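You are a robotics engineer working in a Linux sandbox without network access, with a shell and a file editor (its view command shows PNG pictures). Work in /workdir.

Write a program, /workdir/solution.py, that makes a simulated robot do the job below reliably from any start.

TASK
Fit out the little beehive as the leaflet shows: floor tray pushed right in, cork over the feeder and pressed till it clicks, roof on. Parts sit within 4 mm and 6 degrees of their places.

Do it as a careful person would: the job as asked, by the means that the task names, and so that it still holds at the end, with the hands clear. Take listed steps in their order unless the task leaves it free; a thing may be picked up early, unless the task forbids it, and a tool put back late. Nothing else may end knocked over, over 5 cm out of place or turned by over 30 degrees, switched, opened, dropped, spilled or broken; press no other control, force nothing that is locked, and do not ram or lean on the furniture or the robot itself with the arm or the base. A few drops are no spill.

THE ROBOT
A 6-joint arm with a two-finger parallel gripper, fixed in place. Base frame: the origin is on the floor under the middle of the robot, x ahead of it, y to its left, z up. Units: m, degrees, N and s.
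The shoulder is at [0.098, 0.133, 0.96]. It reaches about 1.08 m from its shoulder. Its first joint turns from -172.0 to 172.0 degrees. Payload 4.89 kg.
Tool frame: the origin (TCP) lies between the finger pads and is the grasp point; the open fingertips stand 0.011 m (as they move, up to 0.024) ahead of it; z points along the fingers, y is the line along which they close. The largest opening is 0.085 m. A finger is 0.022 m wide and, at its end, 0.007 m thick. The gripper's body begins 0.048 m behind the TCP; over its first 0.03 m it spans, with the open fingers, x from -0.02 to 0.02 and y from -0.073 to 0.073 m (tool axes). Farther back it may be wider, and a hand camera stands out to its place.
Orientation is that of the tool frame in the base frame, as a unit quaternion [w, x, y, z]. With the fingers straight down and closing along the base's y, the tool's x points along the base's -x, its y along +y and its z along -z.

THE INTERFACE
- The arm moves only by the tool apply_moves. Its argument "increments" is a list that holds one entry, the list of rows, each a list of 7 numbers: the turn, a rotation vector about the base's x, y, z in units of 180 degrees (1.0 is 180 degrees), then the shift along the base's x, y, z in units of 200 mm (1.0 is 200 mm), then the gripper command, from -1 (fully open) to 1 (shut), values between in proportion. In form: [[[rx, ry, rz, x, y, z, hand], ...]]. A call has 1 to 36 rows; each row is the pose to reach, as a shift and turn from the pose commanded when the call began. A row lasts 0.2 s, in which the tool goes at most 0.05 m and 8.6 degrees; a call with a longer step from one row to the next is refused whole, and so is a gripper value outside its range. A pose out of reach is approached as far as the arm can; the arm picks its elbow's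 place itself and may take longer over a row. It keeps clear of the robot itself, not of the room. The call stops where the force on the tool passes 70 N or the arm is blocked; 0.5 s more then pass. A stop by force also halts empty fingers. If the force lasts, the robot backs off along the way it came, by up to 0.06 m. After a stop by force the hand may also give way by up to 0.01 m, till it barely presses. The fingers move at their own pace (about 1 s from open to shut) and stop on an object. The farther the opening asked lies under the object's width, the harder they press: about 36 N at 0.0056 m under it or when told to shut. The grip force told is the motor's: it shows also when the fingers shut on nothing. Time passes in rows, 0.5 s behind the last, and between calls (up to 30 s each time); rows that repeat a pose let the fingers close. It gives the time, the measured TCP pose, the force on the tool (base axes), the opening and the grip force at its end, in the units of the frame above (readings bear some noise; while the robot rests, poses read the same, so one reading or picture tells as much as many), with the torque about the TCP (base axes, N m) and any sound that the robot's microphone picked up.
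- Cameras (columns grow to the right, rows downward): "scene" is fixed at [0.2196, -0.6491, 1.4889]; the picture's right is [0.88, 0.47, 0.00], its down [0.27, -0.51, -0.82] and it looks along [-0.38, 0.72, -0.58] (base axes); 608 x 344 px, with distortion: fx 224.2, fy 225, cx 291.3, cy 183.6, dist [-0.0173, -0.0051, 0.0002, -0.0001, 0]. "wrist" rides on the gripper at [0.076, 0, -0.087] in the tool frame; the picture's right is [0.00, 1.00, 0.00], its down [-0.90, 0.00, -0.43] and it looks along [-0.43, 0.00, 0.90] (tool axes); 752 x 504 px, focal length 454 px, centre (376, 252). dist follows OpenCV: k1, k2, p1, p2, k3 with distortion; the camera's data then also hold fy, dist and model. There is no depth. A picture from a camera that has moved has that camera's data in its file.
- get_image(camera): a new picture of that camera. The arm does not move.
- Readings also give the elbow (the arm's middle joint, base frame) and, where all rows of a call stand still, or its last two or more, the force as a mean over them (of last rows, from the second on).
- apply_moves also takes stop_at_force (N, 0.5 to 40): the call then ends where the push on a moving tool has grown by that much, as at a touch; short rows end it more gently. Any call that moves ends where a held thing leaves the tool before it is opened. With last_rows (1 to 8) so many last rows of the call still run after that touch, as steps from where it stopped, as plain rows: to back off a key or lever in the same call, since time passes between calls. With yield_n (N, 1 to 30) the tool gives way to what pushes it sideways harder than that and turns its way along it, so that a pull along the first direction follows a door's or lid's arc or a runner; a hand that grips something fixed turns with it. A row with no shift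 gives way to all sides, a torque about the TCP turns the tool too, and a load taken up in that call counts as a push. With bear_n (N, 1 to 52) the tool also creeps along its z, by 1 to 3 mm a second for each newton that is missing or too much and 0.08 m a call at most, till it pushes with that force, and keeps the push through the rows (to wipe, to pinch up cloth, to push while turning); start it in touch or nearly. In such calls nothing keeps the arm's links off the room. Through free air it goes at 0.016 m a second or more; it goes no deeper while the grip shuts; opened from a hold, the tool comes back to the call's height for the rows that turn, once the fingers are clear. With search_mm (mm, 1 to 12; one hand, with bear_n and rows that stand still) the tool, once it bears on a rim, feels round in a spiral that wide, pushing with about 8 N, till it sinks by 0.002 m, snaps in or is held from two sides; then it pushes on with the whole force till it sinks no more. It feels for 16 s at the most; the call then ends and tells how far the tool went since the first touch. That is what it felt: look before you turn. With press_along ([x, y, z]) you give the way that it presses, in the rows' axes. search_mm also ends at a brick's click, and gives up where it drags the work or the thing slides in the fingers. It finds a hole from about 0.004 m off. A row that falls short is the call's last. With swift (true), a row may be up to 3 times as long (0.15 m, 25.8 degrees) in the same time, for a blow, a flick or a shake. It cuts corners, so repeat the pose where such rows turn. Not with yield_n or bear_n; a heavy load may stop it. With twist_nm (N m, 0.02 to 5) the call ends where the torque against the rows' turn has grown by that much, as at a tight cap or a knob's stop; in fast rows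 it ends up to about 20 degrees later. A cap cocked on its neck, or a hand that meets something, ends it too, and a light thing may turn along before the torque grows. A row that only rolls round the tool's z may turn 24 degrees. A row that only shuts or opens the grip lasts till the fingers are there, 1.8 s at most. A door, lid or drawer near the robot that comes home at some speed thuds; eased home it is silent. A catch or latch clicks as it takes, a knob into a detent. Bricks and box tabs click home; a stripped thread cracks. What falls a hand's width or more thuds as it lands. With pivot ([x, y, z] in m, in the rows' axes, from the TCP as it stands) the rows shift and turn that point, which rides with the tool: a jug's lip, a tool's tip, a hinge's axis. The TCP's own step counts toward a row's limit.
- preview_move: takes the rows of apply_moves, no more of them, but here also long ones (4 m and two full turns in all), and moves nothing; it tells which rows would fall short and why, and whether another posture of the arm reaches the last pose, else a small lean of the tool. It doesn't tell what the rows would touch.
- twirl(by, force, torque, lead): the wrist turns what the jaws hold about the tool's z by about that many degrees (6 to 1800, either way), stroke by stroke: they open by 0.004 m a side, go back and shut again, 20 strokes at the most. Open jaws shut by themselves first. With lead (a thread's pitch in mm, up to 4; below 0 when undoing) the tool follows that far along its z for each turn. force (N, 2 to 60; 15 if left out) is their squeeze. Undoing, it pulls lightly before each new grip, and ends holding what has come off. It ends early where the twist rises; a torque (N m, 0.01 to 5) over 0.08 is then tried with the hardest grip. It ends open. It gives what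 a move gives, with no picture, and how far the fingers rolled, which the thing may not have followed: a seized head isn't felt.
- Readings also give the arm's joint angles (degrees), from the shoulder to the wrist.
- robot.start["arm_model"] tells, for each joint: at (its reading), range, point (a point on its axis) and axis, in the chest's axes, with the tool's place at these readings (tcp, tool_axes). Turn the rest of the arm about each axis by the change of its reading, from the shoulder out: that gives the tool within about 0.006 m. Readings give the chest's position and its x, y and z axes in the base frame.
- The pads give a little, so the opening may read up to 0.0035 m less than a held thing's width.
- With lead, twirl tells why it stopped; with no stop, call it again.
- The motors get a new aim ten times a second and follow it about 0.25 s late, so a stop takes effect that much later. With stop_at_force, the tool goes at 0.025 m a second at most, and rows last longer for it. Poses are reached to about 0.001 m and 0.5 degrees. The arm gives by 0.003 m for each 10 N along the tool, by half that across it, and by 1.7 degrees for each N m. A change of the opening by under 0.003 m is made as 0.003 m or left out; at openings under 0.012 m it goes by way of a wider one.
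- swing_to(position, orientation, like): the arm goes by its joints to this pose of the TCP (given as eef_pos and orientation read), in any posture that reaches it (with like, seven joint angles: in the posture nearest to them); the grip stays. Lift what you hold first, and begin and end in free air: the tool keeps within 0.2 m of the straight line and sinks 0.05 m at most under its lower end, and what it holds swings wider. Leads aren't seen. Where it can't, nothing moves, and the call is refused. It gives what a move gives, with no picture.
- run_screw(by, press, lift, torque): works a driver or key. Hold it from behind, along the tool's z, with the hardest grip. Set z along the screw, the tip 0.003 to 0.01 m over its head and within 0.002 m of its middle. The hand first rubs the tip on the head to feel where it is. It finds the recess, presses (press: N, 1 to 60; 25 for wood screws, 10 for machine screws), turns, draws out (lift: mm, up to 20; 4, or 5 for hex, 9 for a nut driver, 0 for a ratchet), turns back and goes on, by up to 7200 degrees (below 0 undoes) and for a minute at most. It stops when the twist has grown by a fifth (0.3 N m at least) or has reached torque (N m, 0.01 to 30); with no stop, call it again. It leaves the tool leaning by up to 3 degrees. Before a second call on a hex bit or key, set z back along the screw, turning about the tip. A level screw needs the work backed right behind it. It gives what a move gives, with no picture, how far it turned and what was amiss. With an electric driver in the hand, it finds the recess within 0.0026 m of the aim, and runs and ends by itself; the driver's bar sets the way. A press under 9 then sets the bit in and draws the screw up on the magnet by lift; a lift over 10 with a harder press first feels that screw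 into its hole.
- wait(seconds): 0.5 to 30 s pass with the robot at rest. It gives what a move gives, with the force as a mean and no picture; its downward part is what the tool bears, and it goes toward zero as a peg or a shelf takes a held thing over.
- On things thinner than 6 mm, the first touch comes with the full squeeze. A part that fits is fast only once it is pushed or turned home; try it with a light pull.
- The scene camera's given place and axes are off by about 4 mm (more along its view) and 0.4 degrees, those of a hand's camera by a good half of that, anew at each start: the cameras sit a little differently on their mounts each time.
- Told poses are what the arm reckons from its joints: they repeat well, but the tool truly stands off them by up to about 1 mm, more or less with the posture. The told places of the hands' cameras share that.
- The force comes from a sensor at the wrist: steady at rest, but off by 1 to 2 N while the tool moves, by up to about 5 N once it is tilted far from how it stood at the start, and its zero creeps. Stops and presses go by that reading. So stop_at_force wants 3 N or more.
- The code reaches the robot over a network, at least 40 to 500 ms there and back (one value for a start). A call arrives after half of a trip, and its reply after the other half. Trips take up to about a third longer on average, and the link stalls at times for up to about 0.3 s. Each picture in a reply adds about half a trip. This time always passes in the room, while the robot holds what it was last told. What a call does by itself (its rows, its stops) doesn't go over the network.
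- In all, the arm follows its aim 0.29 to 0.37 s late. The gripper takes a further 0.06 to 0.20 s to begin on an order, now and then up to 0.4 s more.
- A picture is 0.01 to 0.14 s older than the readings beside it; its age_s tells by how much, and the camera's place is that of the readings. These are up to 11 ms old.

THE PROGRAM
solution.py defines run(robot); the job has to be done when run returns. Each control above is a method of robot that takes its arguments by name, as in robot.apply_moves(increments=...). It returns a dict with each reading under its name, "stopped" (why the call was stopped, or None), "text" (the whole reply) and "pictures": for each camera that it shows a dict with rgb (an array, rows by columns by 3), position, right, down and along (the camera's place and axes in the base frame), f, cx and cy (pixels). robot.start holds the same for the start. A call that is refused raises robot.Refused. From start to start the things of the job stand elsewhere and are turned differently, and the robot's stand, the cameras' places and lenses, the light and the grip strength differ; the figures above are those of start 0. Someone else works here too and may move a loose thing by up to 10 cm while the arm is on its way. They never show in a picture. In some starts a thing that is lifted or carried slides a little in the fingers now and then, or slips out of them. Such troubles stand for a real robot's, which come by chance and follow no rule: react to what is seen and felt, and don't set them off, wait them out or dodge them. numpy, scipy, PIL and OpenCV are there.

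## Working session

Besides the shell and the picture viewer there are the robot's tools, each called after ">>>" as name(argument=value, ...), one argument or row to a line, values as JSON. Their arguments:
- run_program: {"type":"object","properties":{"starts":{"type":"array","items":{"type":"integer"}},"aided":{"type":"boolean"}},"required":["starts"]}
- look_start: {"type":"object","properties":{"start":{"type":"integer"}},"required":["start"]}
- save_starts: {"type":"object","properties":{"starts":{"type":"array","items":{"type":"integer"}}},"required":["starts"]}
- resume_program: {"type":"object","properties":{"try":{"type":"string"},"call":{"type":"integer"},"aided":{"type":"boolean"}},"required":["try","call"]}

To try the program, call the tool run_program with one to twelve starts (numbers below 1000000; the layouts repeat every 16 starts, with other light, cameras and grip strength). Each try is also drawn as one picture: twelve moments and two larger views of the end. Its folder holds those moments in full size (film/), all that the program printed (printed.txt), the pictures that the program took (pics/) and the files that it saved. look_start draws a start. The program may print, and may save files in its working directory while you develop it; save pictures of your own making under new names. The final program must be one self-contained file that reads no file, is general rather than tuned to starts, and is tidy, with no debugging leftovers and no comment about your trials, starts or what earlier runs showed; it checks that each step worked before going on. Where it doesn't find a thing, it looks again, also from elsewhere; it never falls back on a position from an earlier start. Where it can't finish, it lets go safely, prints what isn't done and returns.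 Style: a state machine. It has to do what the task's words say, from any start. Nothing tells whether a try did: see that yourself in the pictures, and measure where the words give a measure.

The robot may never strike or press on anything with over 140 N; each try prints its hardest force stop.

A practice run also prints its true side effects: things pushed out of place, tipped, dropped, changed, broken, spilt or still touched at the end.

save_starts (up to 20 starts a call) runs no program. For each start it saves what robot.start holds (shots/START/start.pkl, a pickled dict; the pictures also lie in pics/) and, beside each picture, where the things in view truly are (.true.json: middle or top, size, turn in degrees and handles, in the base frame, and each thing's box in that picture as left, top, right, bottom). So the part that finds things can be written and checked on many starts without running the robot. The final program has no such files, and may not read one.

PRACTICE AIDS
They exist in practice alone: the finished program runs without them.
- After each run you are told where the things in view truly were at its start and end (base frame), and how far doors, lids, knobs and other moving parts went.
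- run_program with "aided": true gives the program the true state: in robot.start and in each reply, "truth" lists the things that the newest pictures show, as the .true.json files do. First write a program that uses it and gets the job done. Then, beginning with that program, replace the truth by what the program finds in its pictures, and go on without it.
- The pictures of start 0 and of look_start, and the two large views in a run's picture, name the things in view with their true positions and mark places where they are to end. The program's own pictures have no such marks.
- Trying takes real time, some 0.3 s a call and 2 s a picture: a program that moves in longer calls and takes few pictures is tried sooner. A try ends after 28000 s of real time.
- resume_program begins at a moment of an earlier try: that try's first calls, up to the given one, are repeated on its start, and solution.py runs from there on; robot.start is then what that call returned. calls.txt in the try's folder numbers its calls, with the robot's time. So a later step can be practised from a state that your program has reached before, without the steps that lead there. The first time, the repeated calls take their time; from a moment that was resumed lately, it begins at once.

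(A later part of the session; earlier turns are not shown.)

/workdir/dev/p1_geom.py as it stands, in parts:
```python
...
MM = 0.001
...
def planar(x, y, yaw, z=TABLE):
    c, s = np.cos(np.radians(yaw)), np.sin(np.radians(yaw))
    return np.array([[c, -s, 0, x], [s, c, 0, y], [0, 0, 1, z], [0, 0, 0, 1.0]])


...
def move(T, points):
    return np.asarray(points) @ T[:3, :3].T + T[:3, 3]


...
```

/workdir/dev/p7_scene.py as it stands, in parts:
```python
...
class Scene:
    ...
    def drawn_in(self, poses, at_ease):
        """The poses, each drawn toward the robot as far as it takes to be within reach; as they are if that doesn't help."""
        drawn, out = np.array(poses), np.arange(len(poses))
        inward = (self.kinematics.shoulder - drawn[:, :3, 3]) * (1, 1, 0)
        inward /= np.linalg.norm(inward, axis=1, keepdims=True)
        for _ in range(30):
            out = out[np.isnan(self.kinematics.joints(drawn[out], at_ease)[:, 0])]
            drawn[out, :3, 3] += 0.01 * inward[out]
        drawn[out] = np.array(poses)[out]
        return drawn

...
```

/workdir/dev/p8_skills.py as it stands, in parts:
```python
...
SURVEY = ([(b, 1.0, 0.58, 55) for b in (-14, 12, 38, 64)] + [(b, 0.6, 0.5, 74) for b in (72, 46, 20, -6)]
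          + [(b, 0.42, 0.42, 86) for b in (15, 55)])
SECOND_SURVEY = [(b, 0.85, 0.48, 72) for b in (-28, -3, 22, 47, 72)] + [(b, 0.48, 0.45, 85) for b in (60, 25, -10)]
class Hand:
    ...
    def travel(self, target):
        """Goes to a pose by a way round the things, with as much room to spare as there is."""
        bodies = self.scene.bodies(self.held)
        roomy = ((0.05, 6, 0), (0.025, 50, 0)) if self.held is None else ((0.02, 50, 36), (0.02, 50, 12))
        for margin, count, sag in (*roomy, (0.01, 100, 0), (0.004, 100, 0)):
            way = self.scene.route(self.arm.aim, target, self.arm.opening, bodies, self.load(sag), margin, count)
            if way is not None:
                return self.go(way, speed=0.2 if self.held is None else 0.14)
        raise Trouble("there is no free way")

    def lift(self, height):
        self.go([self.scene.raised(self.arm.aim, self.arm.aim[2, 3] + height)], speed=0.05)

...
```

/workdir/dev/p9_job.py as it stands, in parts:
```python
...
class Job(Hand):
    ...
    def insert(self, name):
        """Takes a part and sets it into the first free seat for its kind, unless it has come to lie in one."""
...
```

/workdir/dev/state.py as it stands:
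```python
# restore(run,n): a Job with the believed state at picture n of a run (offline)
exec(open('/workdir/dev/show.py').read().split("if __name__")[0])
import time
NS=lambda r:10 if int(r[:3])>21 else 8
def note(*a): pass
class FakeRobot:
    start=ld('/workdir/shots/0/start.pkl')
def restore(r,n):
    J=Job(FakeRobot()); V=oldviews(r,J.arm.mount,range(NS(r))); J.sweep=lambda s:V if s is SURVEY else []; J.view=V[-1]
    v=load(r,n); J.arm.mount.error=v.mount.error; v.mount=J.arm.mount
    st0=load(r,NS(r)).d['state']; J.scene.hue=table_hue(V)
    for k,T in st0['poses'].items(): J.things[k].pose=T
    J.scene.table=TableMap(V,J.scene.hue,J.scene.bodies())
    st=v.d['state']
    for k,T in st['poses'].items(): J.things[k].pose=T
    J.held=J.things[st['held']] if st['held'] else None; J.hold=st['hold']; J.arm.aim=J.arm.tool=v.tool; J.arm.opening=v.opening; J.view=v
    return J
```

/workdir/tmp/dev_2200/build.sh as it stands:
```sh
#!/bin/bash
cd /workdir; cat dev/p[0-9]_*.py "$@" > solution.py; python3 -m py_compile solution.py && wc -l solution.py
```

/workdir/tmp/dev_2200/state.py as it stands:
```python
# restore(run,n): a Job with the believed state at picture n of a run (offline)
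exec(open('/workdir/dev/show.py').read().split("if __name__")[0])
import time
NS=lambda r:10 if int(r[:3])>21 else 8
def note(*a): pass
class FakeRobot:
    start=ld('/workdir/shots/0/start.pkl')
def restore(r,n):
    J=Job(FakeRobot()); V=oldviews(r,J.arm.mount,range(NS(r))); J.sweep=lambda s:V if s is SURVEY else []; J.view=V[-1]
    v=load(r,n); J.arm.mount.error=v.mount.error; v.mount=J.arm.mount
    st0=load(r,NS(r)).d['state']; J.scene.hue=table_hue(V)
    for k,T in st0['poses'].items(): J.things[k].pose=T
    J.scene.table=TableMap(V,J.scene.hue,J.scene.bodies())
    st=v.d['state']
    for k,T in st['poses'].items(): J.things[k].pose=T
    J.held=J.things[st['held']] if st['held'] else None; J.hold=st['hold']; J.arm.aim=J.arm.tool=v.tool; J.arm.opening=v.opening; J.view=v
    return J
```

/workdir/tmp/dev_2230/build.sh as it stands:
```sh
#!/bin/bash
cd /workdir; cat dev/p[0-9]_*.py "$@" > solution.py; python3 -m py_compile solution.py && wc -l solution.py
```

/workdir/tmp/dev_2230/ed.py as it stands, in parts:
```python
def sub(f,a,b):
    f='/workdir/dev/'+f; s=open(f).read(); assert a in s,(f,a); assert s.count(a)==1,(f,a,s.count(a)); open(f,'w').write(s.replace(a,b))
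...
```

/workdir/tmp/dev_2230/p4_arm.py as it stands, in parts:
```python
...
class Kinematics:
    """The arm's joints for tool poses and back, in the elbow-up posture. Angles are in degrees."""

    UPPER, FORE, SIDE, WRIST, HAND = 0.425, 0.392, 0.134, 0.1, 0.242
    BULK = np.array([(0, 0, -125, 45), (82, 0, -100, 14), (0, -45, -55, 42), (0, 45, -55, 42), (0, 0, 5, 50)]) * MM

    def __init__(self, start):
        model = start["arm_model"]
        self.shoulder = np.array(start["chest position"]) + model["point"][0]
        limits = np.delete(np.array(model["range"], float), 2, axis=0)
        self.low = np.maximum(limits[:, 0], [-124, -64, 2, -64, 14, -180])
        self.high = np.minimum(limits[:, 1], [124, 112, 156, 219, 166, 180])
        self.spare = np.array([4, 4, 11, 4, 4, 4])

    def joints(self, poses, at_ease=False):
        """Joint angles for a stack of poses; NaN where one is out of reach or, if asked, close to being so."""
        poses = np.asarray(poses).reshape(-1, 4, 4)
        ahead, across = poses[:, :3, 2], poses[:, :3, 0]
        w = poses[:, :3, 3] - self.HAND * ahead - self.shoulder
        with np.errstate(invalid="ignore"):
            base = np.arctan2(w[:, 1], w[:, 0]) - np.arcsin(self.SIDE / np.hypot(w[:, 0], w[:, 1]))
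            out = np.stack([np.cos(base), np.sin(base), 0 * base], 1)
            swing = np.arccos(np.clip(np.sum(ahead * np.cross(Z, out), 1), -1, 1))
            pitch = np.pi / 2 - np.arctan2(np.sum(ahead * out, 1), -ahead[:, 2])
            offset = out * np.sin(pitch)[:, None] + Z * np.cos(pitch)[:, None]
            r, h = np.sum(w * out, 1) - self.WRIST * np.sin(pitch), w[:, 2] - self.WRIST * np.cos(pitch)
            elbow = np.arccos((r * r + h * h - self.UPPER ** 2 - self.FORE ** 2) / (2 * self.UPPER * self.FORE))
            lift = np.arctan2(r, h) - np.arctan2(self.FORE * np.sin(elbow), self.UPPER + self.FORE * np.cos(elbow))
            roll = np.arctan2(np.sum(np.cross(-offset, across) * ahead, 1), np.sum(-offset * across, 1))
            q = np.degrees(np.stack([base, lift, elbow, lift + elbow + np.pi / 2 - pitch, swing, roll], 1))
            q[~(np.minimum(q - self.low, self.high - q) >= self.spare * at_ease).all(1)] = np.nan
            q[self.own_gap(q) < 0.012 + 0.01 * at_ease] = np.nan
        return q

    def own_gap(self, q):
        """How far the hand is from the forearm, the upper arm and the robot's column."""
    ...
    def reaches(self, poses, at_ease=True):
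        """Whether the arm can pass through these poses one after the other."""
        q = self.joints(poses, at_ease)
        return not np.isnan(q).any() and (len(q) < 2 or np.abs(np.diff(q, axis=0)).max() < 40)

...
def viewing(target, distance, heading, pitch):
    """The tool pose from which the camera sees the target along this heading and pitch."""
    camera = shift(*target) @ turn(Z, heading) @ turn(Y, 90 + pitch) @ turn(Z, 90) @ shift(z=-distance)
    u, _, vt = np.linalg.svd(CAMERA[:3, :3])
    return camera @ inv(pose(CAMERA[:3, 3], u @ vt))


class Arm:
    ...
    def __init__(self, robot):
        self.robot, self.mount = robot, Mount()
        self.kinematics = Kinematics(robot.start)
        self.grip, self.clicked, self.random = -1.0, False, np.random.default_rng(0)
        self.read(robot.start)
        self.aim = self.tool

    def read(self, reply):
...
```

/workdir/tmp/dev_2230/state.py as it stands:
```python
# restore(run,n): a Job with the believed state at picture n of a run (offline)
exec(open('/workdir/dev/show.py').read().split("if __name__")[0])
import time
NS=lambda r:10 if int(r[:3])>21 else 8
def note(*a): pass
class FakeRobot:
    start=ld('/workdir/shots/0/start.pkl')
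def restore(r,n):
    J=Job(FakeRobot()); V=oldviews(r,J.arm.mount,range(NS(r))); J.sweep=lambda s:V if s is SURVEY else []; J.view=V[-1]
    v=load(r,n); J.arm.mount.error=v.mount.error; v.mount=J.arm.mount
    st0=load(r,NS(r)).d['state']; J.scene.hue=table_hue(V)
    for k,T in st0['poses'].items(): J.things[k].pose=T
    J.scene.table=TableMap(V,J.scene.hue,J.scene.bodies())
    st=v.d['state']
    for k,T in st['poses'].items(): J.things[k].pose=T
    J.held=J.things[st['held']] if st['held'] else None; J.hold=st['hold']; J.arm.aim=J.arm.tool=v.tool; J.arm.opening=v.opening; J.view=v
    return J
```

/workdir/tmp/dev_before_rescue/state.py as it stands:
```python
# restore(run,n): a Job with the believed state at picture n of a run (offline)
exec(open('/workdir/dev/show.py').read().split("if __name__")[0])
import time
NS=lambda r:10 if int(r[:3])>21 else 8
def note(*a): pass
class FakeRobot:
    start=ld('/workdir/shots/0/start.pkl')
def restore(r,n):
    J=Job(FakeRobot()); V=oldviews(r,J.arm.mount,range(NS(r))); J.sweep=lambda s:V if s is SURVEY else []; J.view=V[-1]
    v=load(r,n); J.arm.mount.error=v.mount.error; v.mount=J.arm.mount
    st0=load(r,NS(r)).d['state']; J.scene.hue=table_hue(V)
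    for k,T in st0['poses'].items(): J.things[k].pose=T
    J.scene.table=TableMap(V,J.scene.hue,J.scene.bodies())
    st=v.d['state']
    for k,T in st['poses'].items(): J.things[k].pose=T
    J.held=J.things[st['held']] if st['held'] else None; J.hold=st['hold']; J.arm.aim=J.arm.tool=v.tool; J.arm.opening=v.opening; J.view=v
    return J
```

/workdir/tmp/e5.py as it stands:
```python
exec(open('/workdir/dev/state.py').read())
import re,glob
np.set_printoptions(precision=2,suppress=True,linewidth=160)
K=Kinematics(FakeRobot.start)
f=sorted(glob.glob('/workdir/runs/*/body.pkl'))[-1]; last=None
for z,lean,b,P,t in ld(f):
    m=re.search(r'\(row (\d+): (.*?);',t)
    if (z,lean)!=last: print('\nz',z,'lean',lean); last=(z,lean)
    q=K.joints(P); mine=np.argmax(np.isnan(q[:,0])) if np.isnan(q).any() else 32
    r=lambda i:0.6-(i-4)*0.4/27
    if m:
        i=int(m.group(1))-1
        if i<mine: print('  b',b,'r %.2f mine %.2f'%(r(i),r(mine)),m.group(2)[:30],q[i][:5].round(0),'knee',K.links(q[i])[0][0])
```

```bash
cd /workdir; cat > tmp/p.py <<'EOF'
import sys; sys.path.insert(0,'dev')
from ed import *
f='dev/p4_arm.py'
sub(f,'''(0, 0, 5, 50)]) * MM

    def __init__''','''(0, 0, 5, 50)]) * MM
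    LEAN_BACK = ((20, 27, 37, 53, 68, 85, 102, 124), (-64, -21, -17, -14, -14, -9, -2, 8))

    def __init__''')
sub(f,'''        self.spare = np.array([4, 4, 11, 4, 4, 4])
''','''        self.spare, self.barred = np.array([4, 4, 11, 4, 4, 4]), []
''')
sub(f,'''            q[self.own_gap(q) < 0.012 + 0.01 * at_ease] = np.nan
        return q
''','''            q[(self.own_gap(q) < 0.012 + 0.01 * at_ease) | (q[:, 1] < np.interp(q[:, 0], *self.LEAN_BACK) + 2 * at_ease)] = np.nan
            for centre, radius in self.barred:
                q[np.linalg.norm(q - centre, axis=1) < radius] = np.nan
        return q

    def bar(self, way, reached):
        """Keeps clear from now on of the postures just beyond the pose at which the robot gave up on this way."""
        q = self.joints(way)
        gaps = np.nan_to_num(np.linalg.norm(q - self.joints(reached), axis=1), nan=np.inf)
        beyond = [i for i in range(np.argmin(gaps) + 1, len(q)) if 3 < gaps[i] < 30]
        self.barred += [(q[i], 0.8 * gaps[i]) for i in beyond[:3]]
''')
sub(f,'''                self.aim = self.tool
                return "out of reach"''','''                self.kinematics.bar([self.aim] + part, self.tool)
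                self.aim = self.tool
                return "out of reach"''')
f='dev/p7_scene.py'
sub(f,'''"""The poses, each drawn toward the robot as far as it takes to be within reach; as they are if that doesn't help."""''',
'''"""The poses, each drawn toward the middle of the arm's range until it is within reach; as they are if that doesn't help."""''')
sub(f,'''        inward /= np.linalg.norm(inward, axis=1, keepdims=True)
''','''        reach = np.linalg.norm(inward, axis=1, keepdims=True)
        inward *= np.sign(reach - 0.55) / reach
''')
f='dev/p8_skills.py'
sub(f,'''        bodies = self.scene.bodies(self.held)
        roomy =''','''        if not self.arm.kinematics.reaches([self.arm.aim], at_ease=False):
            self.lift(0.0)
        bodies = self.scene.bodies(self.held)
        roomy =''')
EOF
python3 tmp/p.py; dev/build.sh dev/dbg.py; python3 tmp/e5.py | grep -v '^$' | head -30; cat > tmp/k1.py <<'EOF'
exec(open('/workdir/dev/state.py').read())
K=Kinematics(FakeRobot.start)
np.set_printoptions(precision=1,suppress=True,linewidth=160)
for st in SURVEY+SECOND_SURVEY:
    b,reach,d,p=st
    T=viewing(move(planar(*K.shoulder[:2], b), (reach, 0, 0)), d, b, p)
    print(st,K.joints(T,True)[0])
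EOF
python3 tmp/k1.py
```

```text
2398 solution.py
z 0.8 lean 0
z 0.8 lean -35
  b -60 r 0.23 mine 0.19 the arm would meet the robot's [-81.   6. 141. 114. 102.] knee [ 0.07 -0.05  1.38]
  b -45 r 0.20 mine 0.19 the arm would meet the robot's [-68.   3. 145. 115. 103.] knee [ 0.07 -0.02  1.38]
z 0.8 lean 35
z 1.0 lean 0
  b 60 r 0.35 mine 0.19 the arm would meet the robot's [ 37. -21. 128. 107.  90.] knee [-0.06 -0.09  1.36]
  b 75 r 0.36 mine 0.19 the arm would meet the robot's [ 53. -19. 127. 108.  90.] knee [-0.02 -0.11  1.36]
  b 90 r 0.36 mine 0.19 the arm would meet the robot's [ 68. -19. 127. 108.  90.] knee [ 0.01 -0.13  1.36]
  b 105 r 0.39 mine 0.19 the arm would meet the robot's [ 85. -14. 123. 110.  90.] knee [ 0.05 -0.1   1.37]
  b 120 r 0.44 mine 0.19 the arm would meet the robot's [102.  -7. 118. 111.  90.] knee [ 0.07 -0.05  1.38]
z 1.0 lean -35
  b 75 r 0.21 mine 0.19 the arm would meet the robot's [ 53. -18. 125.  74. 103.] knee [-0.02 -0.11  1.36]
  b 90 r 0.21 mine 0.19 the arm would meet the robot's [ 68. -18. 125.  74. 103.] knee [ 0.01 -0.12  1.36]
  b 105 r 0.24 mine 0.19 the arm would meet the robot's [ 85. -13. 121.  75. 102.] knee [ 0.05 -0.1   1.37]
  b 120 r 0.29 mine 0.19 the arm would meet the robot's [102.  -6. 116.  76. 100.] knee [ 0.07 -0.05  1.38]
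z 1.0 lean 35
  b 75 r 0.44 mine 0.30 the arm would meet the robot's [ 48. -20. 143. 155.  75.] knee [-0.04 -0.11  1.36]
  b 90 r 0.45 mine 0.30 the arm would meet the robot's [ 65. -17. 142. 157.  76.] knee [ 0.01 -0.11  1.37]
  b 105 r 0.47 mine 0.30 the arm would meet the robot's [ 81. -14. 140. 158.  76.] knee [ 0.04 -0.1   1.37]
  b 120 r 0.50 mine 0.30 the arm would meet the robot's [ 98.  -9. 136. 160.  78.] knee [ 0.07 -0.06  1.38]
z 1.2 lean 0
  b 60 r 0.36 mine 0.19 the arm would meet the robot's [ 38. -20.  98.  78.  90.] knee [-0.05 -0.09  1.36]
  b 75 r 0.38 mine 0.19 the arm would meet the robot's [ 54. -18.  97.  79.  90.] knee [-0.02 -0.11  1.36]
  b 90 r 0.38 mine 0.19 the arm would meet the robot's [ 69. -18.  97.  79.  90.] knee [ 0.01 -0.12  1.36]
  b 105 r 0.42 mine 0.19 the arm would meet the robot's [ 86. -12.  92.  80.  90.] knee [ 0.05 -0.09  1.38]
  b 120 r 0.47 mine 0.19 the arm would meet the robot's [103.  -5.  87.  81.  90.] knee [ 0.07 -0.04  1.38]
z 1.2 lean -35
  b 60 r 0.20 mine 0.19 the arm would meet the robot's [ 37. -21.  97.  43. 103.] knee [-0.06 -0.09  1.36]
  b 75 r 0.23 mine 0.19 the arm would meet the robot's [ 54. -17.  94.  44. 102.] knee [-0.01 -0.1   1.37]
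(-14, 1.0, 0.58, 55) [-24.8  30.4  54.2  94.   88.2 -10.6]
(12, 1.0, 0.58, 55) [  1.2  30.4  54.2  94.   88.2 -10.6]
(38, 1.0, 0.58, 55) [ 27.2  30.4  54.2  94.   88.2 -10.6]
(64, 1.0, 0.58, 55) [ 53.2  30.4  54.2  94.   88.2 -10.6]
(72, 0.6, 0.5, 74) [ 58.2   7.5  83.1  81.5  92.2 -13.6]
(46, 0.6, 0.5, 74) [ 32.2   7.5  83.1  81.5  92.2 -13.6]
(20, 0.6, 0.5, 74) [  6.2   7.5  83.1  81.5  92.2 -13.6]
(-6, 0.6, 0.5, 74) [-19.8   7.5  83.1  81.5  92.2 -13.6]
(15, 0.42, 0.42, 86) [  0.    2.9  97.9  80.1  95.4 -14. ]
(55, 0.42, 0.42, 86) [ 40.    2.9  97.9  80.1  95.4 -14. ]
(-28, 0.85, 0.48, 72) [-37.7  46.3  29.   68.   91.2  -9.6]
(-3, 0.85, 0.48, 72) [-12.7  46.3  29.   68.   91.2  -9.6]
(22, 0.85, 0.48, 72) [12.3 46.3 29.  68.  91.2 -9.6]
(47, 0.85, 0.48, 72) [37.3 46.3 29.  68.  91.2 -9.6]
(72, 0.85, 0.48, 72) [62.3 46.3 29.  68.  91.2 -9.6]
(60, 0.48, 0.45, 85) [ 46.3   8.9  86.8  75.9  94.7 -12.9]
(25, 0.48, 0.45, 85) [ 11.3   8.9  86.8  75.9  94.7 -12.9]
(-10, 0.48, 0.45, 85) [-23.7   8.9  86.8  75.9  94.7 -12.9]Traceback (most recent call last):
  File "/workdir/tmp/p.py", line 4, in <module>
    sub(f,'''(0, 0, 5, 50)]) * MM
    ~~~^^^^^^^^^^^^^^^^^^^^^^^^^^
    
    
    ...<2 lines>...
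    
    
        def __init__''')
        ^^^^^^^^^^^^^^^^
  File "/workdir/dev/ed.py", line 2, in sub
    f='/workdir/dev/'+f; s=open(f).read(); assert a in s,(f,a); assert s.count(a)==1,(f,a,s.count(a)); open(f,'w').write(s.replace(a,b))
                           ~~~~^^^
FileNotFoundError: [Errno 2] No such file or directory: '/workdir/dev/dev/p4_arm.py'
```

```bash
cd /workdir; sed -i "s#f='dev/#f='#" tmp/p.py; python3 tmp/p.py; dev/build.sh dev/dbg.py; python3 tmp/e5.py | grep '^  b' | head -30; python3 tmp/k1.py | grep -c nan; cat dev/dbg.py; cat dev/ev.sh
```

```text
2412 solution.py
  b -60 r 0.23 mine 0.19 the arm would meet the robot's [-81.   6. 141. 114. 102.] knee [ 0.07 -0.05  1.38]
  b -45 r 0.20 mine 0.19 the arm would meet the robot's [-68.   3. 145. 115. 103.] knee [ 0.07 -0.02  1.38]
0

import pickle, time
np.set_printoptions(precision=3,suppress=True,linewidth=200)
_n=[0]; _A=[None]; _calls=[0]; LOUD=[True]; _log=open('log.txt','w')
def _fmt(a):
    if isinstance(a,Thing): return a.name
    if isinstance(a,np.ndarray) and a.shape==(4,4):
        return '[%s|%s]'%(' '.join('%.1f'%x for x in a[:3,3]*1000),' '.join('%.1f'%x for x in np.degrees(rotvec(a))))
    if isinstance(a,(float,np.floating)): return '%.4g'%a
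    return str(a)
def note(*a):
    if a[0]=='refit': a=(a[0],a[1],inv(a[1].pose)@a[2])+a[3:]
    if a[0]=='hold': a=a[:2]+a[3:]
    print('#%d v%d t%.0f'%(_calls[0],_n[0]-1,_A[0].reply.get('time',0) if _A[0] else 0),*map(_fmt,a),file=_log,flush=True)
def _picture(self):
    o=self.robot.get_image(camera="wrist"); P=o['pictures']['wrist']; _calls[0]+=1
    J=globals().get('_J')
    st=None if J is None else dict(poses={n:t.pose for n,t in J.things.items()},held=J.held and J.held.name,hold=J.hold)
    pickle.dump(dict(pic={k:v for k,v in P.items()},truth=o.get('truth'),p=self.tool[:3,3],R=self.tool[:3,:3],opening=self.opening,q=self.reply['joint angles'],mount=self.mount.error.copy(),state=st),open(f'v_{_n[0]:03d}.pkl','wb'))
    v=View(P,self.tool,self.opening,self.mount); v.n=_n[0]; v.truth=o.get('truth'); _n[0]+=1
    return v
Arm.picture=_picture
_read=Arm.read
def _rd(self,reply):
    _A[0]=self; r=_read(self,reply); _calls[0]+=1
    extra={k:v for k,v in reply.items() if k not in('time','eef_pos','orientation','force','moment','opening','gripper_force','joint angles','elbow','chest position','chest axes','stopped','text','pictures','truth','arm_model') and v is not None}
    extra={k:v for k,v in extra.items() if not k.startswith(('mean','joints allow','stopped'))}
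    st=reply.get('stopped') or ''
    if extra or (st and 'changed by as much' not in st): note('   reply',st[:150],np.array(reply['force']),extra or '')
    print(_calls[0]-1,reply.get('text'),file=_txt,flush=True)
    return r
_txt=open('replies.txt','w')
Arm.read=_rd

_init=Job.__init__
def _ji(self,robot):
    global _J
    _init(self,robot); _J=self
Job.__init__=_ji
#!/bin/bash
# ev.sh RUN [FROM [TO]] : events only
for R in /workdir/runs/$1*; do echo "== $(basename $R)"; sed -n "/${2:-STATE}/,${3:+/$3/}${3:+p}$([ -z "$3" ] && echo '$p')" $R/log.txt | grep "DROP\|TROUBLE\|found\| lay \|drag\|grip \|lowered\|sits\|tray in\|reply\|near 0.[0-3]\|anyhow.* 0\.[0-4][0-9]* \[" | cut -c1-${W:-135}; done
```

>>> run_program(
  starts=[123,124,125,126,127,128,129,130,131,132,133,134],
  aided=true,
)

```text
start 123: the program ran to its end; ended at 1251 s after 480 calls; force stops 0; side effects: none; picture: runs/039_start123/film.png
truly, at the start (base frame, m): hive body middle [0.59, 0.199, 0.813], turned 54.0 degrees; floor tray middle [0.309, 0.296, 0.754], turned -41.0 degrees; entrance gate middle [0.885, -0.299, 0.745], turned -120.0 degrees; queen excluder middle [0.774, -0.145, 0.803], turned -45.0 degrees; feeder middle [0.225, 0.548, 0.792], turned -46.0 degrees; comb frame middle [0.654, -0.025, 0.798], turned -45.0 degrees; comb frame middle [0.684, -0.054, 0.798], turned -45.0 degrees; comb frame middle [0.713, -0.084, 0.798], turned -45.0 degrees; comb frame middle [0.743, -0.114, 0.798], turned -45.0 degrees; crown board middle [0.437, 0.557, 0.751], turned 130.0 degrees; hive roof middle [0.837, 0.048, 0.778], turned -43.0 degrees; cork middle [0.684, -0.209, 0.75], turned 163.0 degrees
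truly, at the end (base frame, m): hive body middle [0.595, 0.215, 0.813], turned 69.0 degrees; floor tray middle [0.573, 0.198, 0.762], turned 69.0 degrees; hive roof middle [0.581, 0.221, 0.908], turned -111.0 degrees; leaflet middle [0.814, 0.439, 0.873], turned -44.0 degrees
While trying to put the frame 4 in: the frame 4 slipped out of the fingers.
While trying to put the crown board in: the crown board slipped out of the fingers.
The hive is fitted out.

start 124: the program ran to its end; ended at 718 s after 351 calls; force stops 0; side effects: none; picture: runs/039_start124/film.png
truly, at the start (base frame, m): hive body middle [0.58, 0.308, 0.813], turned -43.0 degrees; floor tray middle [0.393, 0.511, 0.754], turned -36.0 degrees; entrance gate middle [0.674, 0.025, 0.745], turned -62.0 degrees; queen excluder middle [0.81, 0.032, 0.803], turned -45.0 degrees; feeder middle [0.314, 0.706, 0.792], turned -21.0 degrees; comb frame middle [0.689, 0.152, 0.798], turned -45.0 degrees; comb frame middle [0.719, 0.122, 0.798], turned -45.0 degrees; comb frame middle [0.749, 0.093, 0.798], turned -45.0 degrees; comb frame middle [0.779, 0.063, 0.798], turned -45.0 degrees; crown board middle [0.51, 0.618, 0.751], turned -40.0 degrees; hive roof middle [0.919, 0.209, 0.778], turned -49.0 degrees; cork middle [0.928, -0.121, 0.75], turned -112.0 degrees
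truly, at the end (base frame, m): hive body middle [0.59, 0.308, 0.813], turned -43.0 degrees; floor tray middle [0.583, 0.336, 0.762], turned -43.0 degrees; entrance gate middle [0.506, 0.295, 0.802], turned -43.0 degrees; hive roof middle [0.601, 0.319, 0.908], turned -43.0 degrees; leaflet middle [0.895, 0.542, 0.873], turned -47.0 degrees
The hive is fitted out.

start 125: the program ran to its end; ended at 657 s after 316 calls; force stops 0; side effects: none; picture: runs/039_start125/film.png
truly, at the start (base frame, m): hive body middle [0.557, 0.288, 0.813], turned 65.0 degrees; floor tray middle [0.342, 0.45, 0.754], turned -51.0 degrees; entrance gate middle [0.613, -0.063, 0.745], turned 10.0 degrees; queen excluder middle [0.739, -0.039, 0.803], turned -45.0 degrees; feeder middle [0.241, 0.351, 0.792], turned 56.0 degrees; comb frame middle [0.619, 0.081, 0.798], turned -45.0 degrees; comb frame middle [0.648, 0.052, 0.798], turned -45.0 degrees; comb frame middle [0.678, 0.022, 0.798], turned -45.0 degrees; comb frame middle [0.708, -0.008, 0.798], turned -45.0 degrees; crown board middle [0.44, 0.66, 0.751], turned -53.0 degrees; hive roof middle [0.923, 0.043, 0.778], turned -55.0 degrees; cork middle [0.862, -0.132, 0.75], turned 45.0 degrees
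truly, at the end (base frame, m): hive body middle [0.556, 0.318, 0.813], turned 80.0 degrees; floor tray middle [0.536, 0.297, 0.762], turned 80.0 degrees; hive roof middle [0.542, 0.321, 0.908], turned -100.0 degrees; leaflet middle [0.777, 0.48, 0.873], turned -46.0 degrees
The hive is fitted out.

start 126: the program ran to its end; ended at 713 s after 333 calls; force stops 0; side effects: none; picture: runs/039_start126/film.png
truly, at the start (base frame, m): hive body middle [0.64, 0.191, 0.813], turned 52.0 degrees; floor tray middle [0.413, 0.349, 0.754], turned -42.0 degrees; entrance gate middle [0.652, -0.091, 0.745], turned -76.0 degrees; queen excluder middle [0.795, -0.095, 0.803], turned -52.0 degrees; feeder middle [0.35, 0.581, 0.792], turned 48.0 degrees; comb frame middle [0.69, 0.039, 0.798], turned -52.0 degrees; comb frame middle [0.716, 0.006, 0.798], turned -52.0 degrees; comb frame middle [0.742, -0.027, 0.798], turned -52.0 degrees; comb frame middle [0.768, -0.06, 0.798], turned -52.0 degrees; crown board middle [0.509, 0.465, 0.751], turned -43.0 degrees; hive roof middle [0.966, 0.019, 0.778], turned -45.0 degrees; cork middle [0.878, -0.273, 0.75], turned 133.0 degrees
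truly, at the end (base frame, m): hive body middle [0.634, 0.214, 0.813], turned 67.0 degrees; floor tray middle [0.612, 0.198, 0.762], turned 67.0 degrees; hive roof middle [0.621, 0.221, 0.908], turned -113.0 degrees
The hive is fitted out.

start 127: the program did not end by itself; ended at 35 s after 20 calls; force stops 0; side effects: none; picture: runs/039_start127/film.png
truly, at the start (base frame, m): hive body middle [0.678, 0.178, 0.813], turned 130.0 degrees; floor tray middle [0.47, 0.33, 0.754], turned -105.0 degrees; entrance gate middle [1.032, -0.191, 0.745], turned 63.0 degrees; queen excluder middle [0.877, -0.116, 0.803], turned -42.0 degrees; feeder middle [0.316, 0.456, 0.792], turned -31.0 degrees; comb frame middle [0.751, -0.001, 0.798], turned -42.0 degrees; comb frame middle [0.782, -0.029, 0.798], turned -42.0 degrees; comb frame middle [0.813, -0.058, 0.798], turned -42.0 degrees; comb frame middle [0.844, -0.086, 0.798], turned -42.0 degrees; crown board middle [0.591, 0.493, 0.751], turned -48.0 degrees; hive roof middle [1.103, 0.057, 0.778], turned -137.0 degrees; frame holder middle [0.814, -0.058, 0.754], turned -42.0 degrees
truly, at the end (base frame, m): hive body middle [0.678, 0.178, 0.813], turned 130.0 degrees; floor tray middle [0.47, 0.33, 0.754], turned -105.0 degrees; entrance gate middle [1.032, -0.191, 0.745], turned 63.0 degrees; queen excluder middle [0.877, -0.116, 0.803], turned -42.0 degrees; feeder middle [0.316, 0.456, 0.792], turned -31.0 degrees; comb frame middle [0.751, -0.001, 0.798], turned -42.0 degrees; comb frame middle [0.782, -0.029, 0.798], turned -42.0 degrees; comb frame middle [0.813, -0.058, 0.798], turned -42.0 degrees; comb frame middle [0.844, -0.086, 0.798], turned -42.0 degrees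; crown board middle [0.591, 0.493, 0.751], turned -48.0 degrees; hive roof middle [1.103, 0.057, 0.778], turned -137.0 degrees

start 128: the program ran to its end; ended at 1593 s after 585 calls; force stops 0; side effects: nuc frame on the floor; picture: runs/039_start128/film.png
truly, at the start (base frame, m): hive body middle [0.678, 0.342, 0.813], turned -145.0 degrees; floor tray middle [0.457, 0.458, 0.754], turned -175.0 degrees; entrance gate middle [1.038, 0.057, 0.745], turned 47.0 degrees; queen excluder middle [0.81, 0.032, 0.803], turned -45.0 degrees; feeder middle [0.298, 0.607, 0.792], turned 149.0 degrees; comb frame middle [0.689, 0.152, 0.798], turned -45.0 degrees; comb frame middle [0.719, 0.122, 0.798], turned -45.0 degrees; comb frame middle [0.749, 0.093, 0.798], turned -45.0 degrees; comb frame middle [0.779, 0.063, 0.798], turned -45.0 degrees; crown board middle [0.528, 0.697, 0.751], turned 134.0 degrees; hive roof middle [0.908, 0.194, 0.778], turned 137.0 degrees; cork middle [0.852, -0.119, 0.75], turned 36.0 degrees; frame holder middle [0.75, 0.092, 0.754], turned -45.0 degrees; gate holder middle [0.887, -0.003, 0.753], turned 45.0 degrees
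truly, at the end (base frame, m): hive body middle [0.692, 0.374, 0.813], turned 65.0 degrees; floor tray middle [0.668, 0.358, 0.762], turned 65.0 degrees; queen excluder middle [0.698, 0.421, 0.821], turned 65.0 degrees; feeder middle [0.713, 0.453, 0.818], turned 65.0 degrees; comb frame middle [0.687, 0.398, 0.827], turned 65.0 degrees; comb frame middle [0.671, 0.365, 0.827], turned 65.0 degrees; comb frame middle [0.657, 0.332, 0.827], turned 65.0 degrees; comb frame middle [0.578, -0.209, 0.009], turned 172.0 degrees; crown board middle [0.528, 0.697, 0.751], turned 134.0 degrees; hive roof middle [0.908, 0.194, 0.778], turned 137.0 degrees; cork middle [0.852, -0.119, 0.75], turned 36.0 degrees; frame holder middle [0.75, 0.092, 0.754], turned -45.0 degrees
While trying to put the feeder in: the fingers missed the feeder.
While trying to put the frame 4 in: the frame 4 slipped out of the fingers.
While trying to put the frame 4 in: the frame 4 isn't to be seen.
While trying to put the frame 4 in: the frame 4 isn't to be seen.
While trying to put the frame 4 in: the frame 4 isn't to be seen.
While trying to put the frame 4 in: the frame 4 isn't to be seen.
While trying to put the frame 4 in: the frame 4 isn't to be seen.
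While trying to put the frame 4 in: the frame 4 isn't to be seen.
While trying to put the frame 4 in: the frame 4 isn't to be seen.
Not done: put the frame 4 in; put the crown board in; put the cork in; press the cork till it clicks; put the roof on; check the hive.

start 129: the program ran to its end; ended at 784 s after 335 calls; force stops 0; side effects: none; picture: runs/039_start129/film.png
truly, at the start (base frame, m): hive body middle [0.69, 0.246, 0.813], turned -42.0 degrees; floor tray middle [0.418, 0.422, 0.754], turned -82.0 degrees; entrance gate middle [0.957, -0.17, 0.745], turned 42.0 degrees; queen excluder middle [0.874, -0.048, 0.803], turned -43.0 degrees; feeder middle [0.292, 0.615, 0.792], turned 101.0 degrees; comb frame middle [0.75, 0.067, 0.798], turned -43.0 degrees; comb frame middle [0.78, 0.039, 0.798], turned -43.0 degrees; comb frame middle [0.811, 0.01, 0.798], turned -43.0 degrees; comb frame middle [0.842, -0.018, 0.798], turned -43.0 degrees; crown board middle [0.587, 0.533, 0.751], turned -45.0 degrees; hive roof middle [0.972, 0.12, 0.778], turned -44.0 degrees; cork middle [1.065, -0.104, 0.75], turned 36.0 degrees; frame holder middle [0.812, 0.01, 0.754], turned -43.0 degrees
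truly, at the end (base frame, m): hive body middle [0.69, 0.245, 0.813], turned -42.0 degrees; floor tray middle [0.682, 0.273, 0.762], turned -42.0 degrees; entrance gate middle [0.605, 0.232, 0.802], turned -42.0 degrees; hive roof middle [0.701, 0.256, 0.908], turned -42.0 degrees; leaflet middle [0.847, 0.584, 0.873], turned -52.0 degrees
While trying to put the floor tray in: the fingers missed the floor tray.
The hive is fitted out.

start 130: the program ran to its end; ended at 929 s after 371 calls; force stops 0; side effects: none; picture: runs/039_start130/film.png
truly, at the start (base frame, m): hive body middle [0.525, 0.225, 0.813], turned -132.0 degrees; floor tray middle [0.318, 0.373, 0.754], turned -57.0 degrees; entrance gate middle [0.84, -0.233, 0.745], turned 137.0 degrees; queen excluder middle [0.71, -0.056, 0.803], turned -52.0 degrees; feeder middle [0.192, 0.641, 0.792], turned 75.0 degrees; comb frame middle [0.605, 0.078, 0.798], turned -52.0 degrees; comb frame middle [0.631, 0.045, 0.798], turned -52.0 degrees; comb frame middle [0.657, 0.012, 0.798], turned -52.0 degrees; comb frame middle [0.683, -0.021, 0.798], turned -52.0 degrees; crown board middle [0.436, 0.57, 0.751], turned 147.0 degrees; hive roof middle [0.864, 0.104, 0.778], turned -36.0 degrees; cork middle [0.959, -0.121, 0.75], turned -171.0 degrees; frame holder middle [0.658, 0.011, 0.754], turned -52.0 degrees
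truly, at the end (base frame, m): hive body middle [0.594, 0.247, 0.813], turned -27.0 degrees; entrance gate middle [0.516, 0.212, 0.802], turned -27.0 degrees; hive roof middle [0.601, 0.26, 0.908], turned -27.0 degrees; leaflet middle [0.831, 0.493, 0.873], turned -40.0 degrees
While trying to put the crown board in: the fingers missed the crown board.
The hive is fitted out.

start 131: the program ran to its end; ended at 951 s after 317 calls; force stops 0; side effects: none; picture: runs/039_start131/film.png
truly, at the start (base frame, m): hive body middle [0.673, 0.097, 0.813], turned -48.0 degrees; floor tray middle [0.445, 0.264, 0.754], turned 74.0 degrees; entrance gate middle [0.984, -0.328, 0.745], turned -30.0 degrees; queen excluder middle [0.865, -0.196, 0.803], turned -47.0 degrees; feeder middle [0.429, 0.542, 0.792], turned -99.0 degrees; comb frame middle [0.749, -0.071, 0.798], turned -47.0 degrees; comb frame middle [0.778, -0.102, 0.798], turned -47.0 degrees; comb frame middle [0.806, -0.133, 0.798], turned -47.0 degrees; comb frame middle [0.835, -0.164, 0.798], turned -47.0 degrees; crown board middle [0.588, 0.409, 0.751], turned -49.0 degrees; hive roof middle [1.046, -0.008, 0.778], turned 45.0 degrees; cork middle [0.871, -0.299, 0.75], turned 108.0 degrees; frame holder middle [0.807, -0.133, 0.754], turned -47.0 degrees
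truly, at the end (base frame, m): hive body middle [0.674, 0.097, 0.813], turned -48.0 degrees; entrance gate middle [0.589, 0.09, 0.802], turned -48.0 degrees; hive roof middle [0.685, 0.106, 0.908], turned 132.0 degrees; frame holder middle [0.808, -0.134, 0.754], turned -47.0 degrees; gate holder middle [0.958, -0.215, 0.753], turned 45.0 degrees
The hive is fitted out.

start 132: the program ran to its end; ended at 954 s after 354 calls; force stops 0; side effects: none; picture: runs/039_start132/film.png
truly, at the start (base frame, m): hive body middle [0.658, 0.134, 0.813], turned 38.0 degrees; floor tray middle [0.407, 0.249, 0.754], turned -117.0 degrees; entrance gate middle [0.995, -0.172, 0.745], turned 44.0 degrees; queen excluder middle [0.794, -0.183, 0.803], turned -44.0 degrees; feeder middle [0.405, 0.514, 0.792], turned 9.0 degrees; comb frame middle [0.672, -0.065, 0.798], turned -44.0 degrees; comb frame middle [0.702, -0.094, 0.798], turned -44.0 degrees; comb frame middle [0.732, -0.123, 0.798], turned -44.0 degrees; comb frame middle [0.763, -0.153, 0.798], turned -44.0 degrees; crown board middle [0.57, 0.392, 0.751], turned 139.0 degrees; hive roof middle [0.888, 0.005, 0.778], turned -45.0 degrees; cork middle [0.929, -0.293, 0.75], turned 81.0 degrees; leaflet middle [0.861, 0.401, 0.873], turned -49.0 degrees
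truly, at the end (base frame, m): hive body middle [0.672, 0.151, 0.813], turned 53.0 degrees; floor tray middle [0.646, 0.141, 0.762], turned 53.0 degrees; entrance gate middle [0.694, 0.069, 0.802], turned 53.0 degrees; hive roof middle [0.66, 0.159, 0.908], turned 53.0 degrees; leaflet middle [0.861, 0.401, 0.873], turned -49.0 degrees
The hive is fitted out.

start 133: the program ran to its end; ended at 1832 s after 602 calls; force stops 0; side effects: none; picture: runs/039_start133/film.png
truly, at the start (base frame, m): hive body middle [0.692, 0.184, 0.813], turned -49.0 degrees; floor tray middle [0.448, 0.37, 0.754], turned 130.0 degrees; entrance gate middle [0.965, -0.221, 0.753], turned 35.0 degrees; queen excluder middle [0.888, -0.11, 0.803], turned -44.0 degrees; feeder middle [0.399, 0.609, 0.792], turned 107.0 degrees; comb frame middle [0.766, 0.008, 0.798], turned -44.0 degrees; comb frame middle [0.796, -0.021, 0.798], turned -44.0 degrees; comb frame middle [0.826, -0.05, 0.798], turned -44.0 degrees; comb frame middle [0.856, -0.08, 0.798], turned -44.0 degrees; crown board middle [0.589, 0.491, 0.751], turned -37.0 degrees; hive roof middle [0.979, 0.041, 0.778], turned -45.0 degrees; cork middle [0.858, -0.229, 0.75], turned 95.0 degrees
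truly, at the end (base frame, m): hive body middle [0.692, 0.183, 0.813], turned -49.0 degrees; floor tray middle [0.688, 0.211, 0.762], turned -49.0 degrees; entrance gate middle [0.607, 0.18, 0.802], turned -49.0 degrees; hive roof middle [0.704, 0.192, 0.908], turned -50.0 degrees; frame holder middle [0.827, -0.052, 0.754], turned -44.0 degrees
While trying to put the excluder in: the excluder slipped out of the fingers.
While trying to put the frame 2 in: the frame 2 slipped out of the fingers.
While trying to put the frame 4 in: the frame 4 slipped out of the fingers.
While trying to put the frame 4 in: the fingers missed the frame 4.
While trying to put the frame 4 in: the fingers missed the frame 4.
While trying to put the frame 4 in: the fingers missed the frame 4.
While trying to put the frame 4 in: the fingers missed the frame 4.
While trying to put the roof on: the roof slipped out of the fingers.
The hive is fitted out.

start 134: the program ran to its end; ended at 1060 s after 441 calls; force stops 0; side effects: none; picture: runs/039_start134/film.png
truly, at the start (base frame, m): hive body middle [0.607, 0.196, 0.813], turned -127.0 degrees; floor tray middle [0.399, 0.319, 0.754], turned 129.0 degrees; entrance gate middle [0.928, -0.134, 0.751], turned 30.0 degrees; queen excluder middle [0.778, -0.098, 0.803], turned -37.0 degrees; feeder middle [0.311, 0.517, 0.792], turned 20.0 degrees; comb frame middle [0.643, 0.005, 0.798], turned -37.0 degrees; comb frame middle [0.676, -0.021, 0.798], turned -37.0 degrees; comb frame middle [0.71, -0.046, 0.798], turned -37.0 degrees; comb frame middle [0.743, -0.072, 0.798], turned -37.0 degrees; crown board middle [0.476, 0.577, 0.751], turned -35.0 degrees; hive roof middle [0.987, -0.011, 0.778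], turned 138.0 degrees; cork middle [0.864, -0.277, 0.75], turned 71.0 degrees
truly, at the end (base frame, m): hive body middle [0.653, 0.168, 0.813], turned -37.0 degrees; entrance gate middle [0.57, 0.147, 0.802], turned -37.0 degrees; hive roof middle [0.661, 0.181, 0.908], turned 143.0 degrees; leaflet middle [0.86, 0.452, 0.873], turned -39.0 degrees; frame holder middle [0.711, -0.047, 0.754], turned -37.0 degrees
While trying to put the floor tray in: the floor tray slipped out of the fingers.
While trying to put the floor tray in: the floor tray slipped out of the fingers.
While trying to put the roof on: the roof slipped out of the fingers.
The hive is fitted out.
```

```bash
cd /workdir; ls runs/039_start127; cat runs/039_start127/printed.txt | tail -20; cat runs/039_start127/log.txt | tail; tail -5 runs/039_start127/calls.txt; dev/ev.sh 039_start128 "frame 4"
```

```text
calls.txt
film
film.png
log.txt
pics
printed.txt
replies.txt
solution.py
v_000.pkl
v_001.pkl
v_002.pkl
v_003.pkl
v_004.pkl
v_005.pkl
v_006.pkl
v_007.pkl
v_008.pkl
v_009.pkl
#1 v-1 t0 STATE look over the table
16 28.0 s get_image
17 30.8 s apply_moves
18 31.1 s get_image
19 34.3 s apply_moves
20 34.7 s get_image
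== 039_start128
#259 v78 t612 grip frame 4 0.0179 37 [-0.79  0.04  0.69]
#262 v79 t620    reply stopped in row 19: the held thing left the tool; the commanded pose is now the measured one [-0.2  0.2  0. ] 
#262 v79 t620 TROUBLE the frame 4 slipped out of the fingers
#263 v79 t623    reply  [-0.7  0.  -0.7] {'heard': 'thud'}
#272 v83 t639 anyhow frame 4 0.3476 [985.9 487.7 756.0|46.5 7.9 -114.4] 0.3859 555 -0.02474 0.001179
#292 v93 t685 anyhow frame 4 0.3566 [614.5 399.4 891.6|79.4 1.7 49.4] 0.4405 191 -0.01526 -0.004839
#308 v101 t735 anyhow frame 4 0.3979 [855.7 571.5 774.3|71.8 36.3 99.6] 0.744 46 -4.527e-05 -0.006524
#308 v101 t735 TROUBLE the frame 4 isn't to be seen
#318 v105 t775 anyhow frame 4 0.3495 [816.4 569.2 769.2|38.7 34.7 131.7] 0.4617 129 -0.005872 0.0001772
#338 v115 t819 anyhow frame 4 0.3713 [831.9 641.9 772.3|-62.6 -56.7 9.8] 0.4318 393 -0.04115 -0.01284
#354 v123 t870 anyhow frame 4 0.2708 [793.4 490.8 921.4|-99.2 54.4 -65.7] 0.3663 184 -0.009216 0.003165
#354 v123 t870 TROUBLE the frame 4 isn't to be seen
#364 v127 t912 anyhow frame 4 0.2679 [800.4 501.1 912.7|31.5 165.8 55.7] 0.3243 234 -0.01816 0.0007535
#384 v137 t957 anyhow frame 4 0.4448 [821.8 619.0 804.4|-81.1 115.8 105.8] 0.5028 399 -0.02449 -0.01485
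#400 v145 t1010 anyhow frame 4 0.1897 [745.3 32.0 807.8|-86.0 32.7 -38.7] 0.2828 518 -0.1456 -0.001266
#400 v145 t1010 TROUBLE the frame 4 isn't to be seen
#410 v149 t1053 anyhow frame 4 0.2422 [758.7 509.9 837.6|10.4 28.7 161.6] 0.2991 334 -0.04984 -0.002958
#430 v159 t1100 anyhow frame 4 0.3831 [574.4 333.2 919.1|-79.0 24.3 -53.5] 0.497 142 -0.009272 -0.002925
#446 v167 t1154 anyhow frame 4 0.3351 [857.1 518.8 953.0|118.9 -96.6 1.9] 0.4179 180 -0.01369 4.418e-05
#446 v167 t1154 TROUBLE the frame 4 isn't to be seen
#456 v171 t1196 anyhow frame 4 0.3353 [985.1 493.1 750.2|44.6 7.3 -135.8] 0.3738 511 -0.02274 0.001083
#476 v181 t1243 anyhow frame 4 0.3393 [592.5 332.4 892.3|-129.0 35.4 -15.9] 0.5123 84 -0.01535 -0.003385
#492 v189 t1295 anyhow frame 4 0.2287 [857.9 533.0 947.1|94.5 119.7 -53.1] 0.2816 199 -0.0116 0.0006512
#492 v189 t1295 TROUBLE the frame 4 isn't to be seen
#502 v193 t1336 anyhow frame 4 0.2905 [800.7 495.2 918.6|-135.1 27.9 -3.4] 0.3492 250 -0.02107 0.0006885
#522 v203 t1382 anyhow frame 4 0.3469 [779.7 586.6 776.6|41.0 51.0 115.3] 0.4117 231 -0.008151 -0.00156
#538 v211 t1432 anyhow frame 4 0.3057 [1021.7 -241.2 777.0|45.0 82.9 -127.8] 0.3967 138 -0.003661 -0.0009213
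#538 v211 t1432 TROUBLE the frame 4 isn't to be seen
#548 v215 t1474 anyhow frame 4 0.2902 [940.6 461.5 829.0|-50.2 136.9 17.5] 0.3213 627 -0.02373 0.001651
#568 v225 t1521 anyhow frame 4 0.4198 [588.3 328.0 879.8|45.6 95.8 102.7] 0.5561 130 -0.01097 -0.004958
#584 v233 t1573 anyhow frame 4 0.2449 [798.8 491.8 918.0|-121.0 39.5 -64.9] 0.3317 120 -0.007649 -0.0006268
#584 v233 t1573 TROUBLE the frame 4 isn't to be seen
```

```bash
cd /workdir; cat dev/surveys.py; /usr/bin/time -v timeout 500 python3 dev/surveys.py 039_start127 2>&1 | grep -v "^\s*\(Page\|Swaps\|File\|Socket\|Signals\|Vol\|Invol\|Average\|Major\|Minor\)"
```

```text
# surveys.py PREFIX.. : the survey and the hive's placing, offline on the runs' pictures, against the truth
import sys,os; A=sys.argv[1:]; sys.argv=['x']
exec(open('/workdir/dev/state.py').read())
from multiprocessing import Pool
cv2.setNumThreads(1)
TN={'hive':'hive body','floor tray':'floor tray','gate':'entrance gate','excluder':'queen excluder','feeder':'feeder','crown board':'crown board','roof':'hive roof','cork':'cork','gate holder':'gate holder','frame 1':'comb frame'}
def one(run):
    J=Job(FakeRobot()); V=oldviews(run,J.arm.mount,range(10)); J.sweep=lambda s:V if s is SURVEY else []; J.view=V[-1]; t0=time.time()
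    try: J.survey()
    except Trouble as e: return run+' '+str(e)
    out=[]
    for n,tn in TN.items():
        th=J.things[n]; ts=[t for v in V for t in v.truth or [] if t['name']==tn]
        if th.pose is None: out.append(n+' none'); continue
        if not ts: continue
        t=min(ts,key=lambda t:np.linalg.norm(t['centre']-th.middle)); e=np.linalg.norm(t['centre']-th.middle)*1000; per=360/len(th.turns)
        a=abs((yaw_of(th.pose)-t['yaw']+per/2)%per-per/2)
        if e>8 or a>6 and n not in('cork','gate'): out.append('%s %.0fmm %.0fdeg'%(n,e,a))
    t1=time.time(); J.arm.aim=J.arm.tool=V[-1].tool; H=J.hive.pose
    try: H=H if J.suits(H,0.004) else J.place_for_hive(); d=apart(H,J.hive.pose); pl='moved %.0f mm %.0f deg'%(d[0]*1000,d[1])
    except Trouble as e: pl=str(e)
    return '%s %.0fs %.0fs %s %s'%(run,t1-t0,time.time()-t1,pl,out or '')
runs=sorted(os.path.basename(r) for a in A for r in glob.glob(f'/workdir/runs/{a}*'))
for r in Pool(2).imap(one,runs): print(r,flush=True)
bash: line 314: /usr/bin/time: No such file or directory
```

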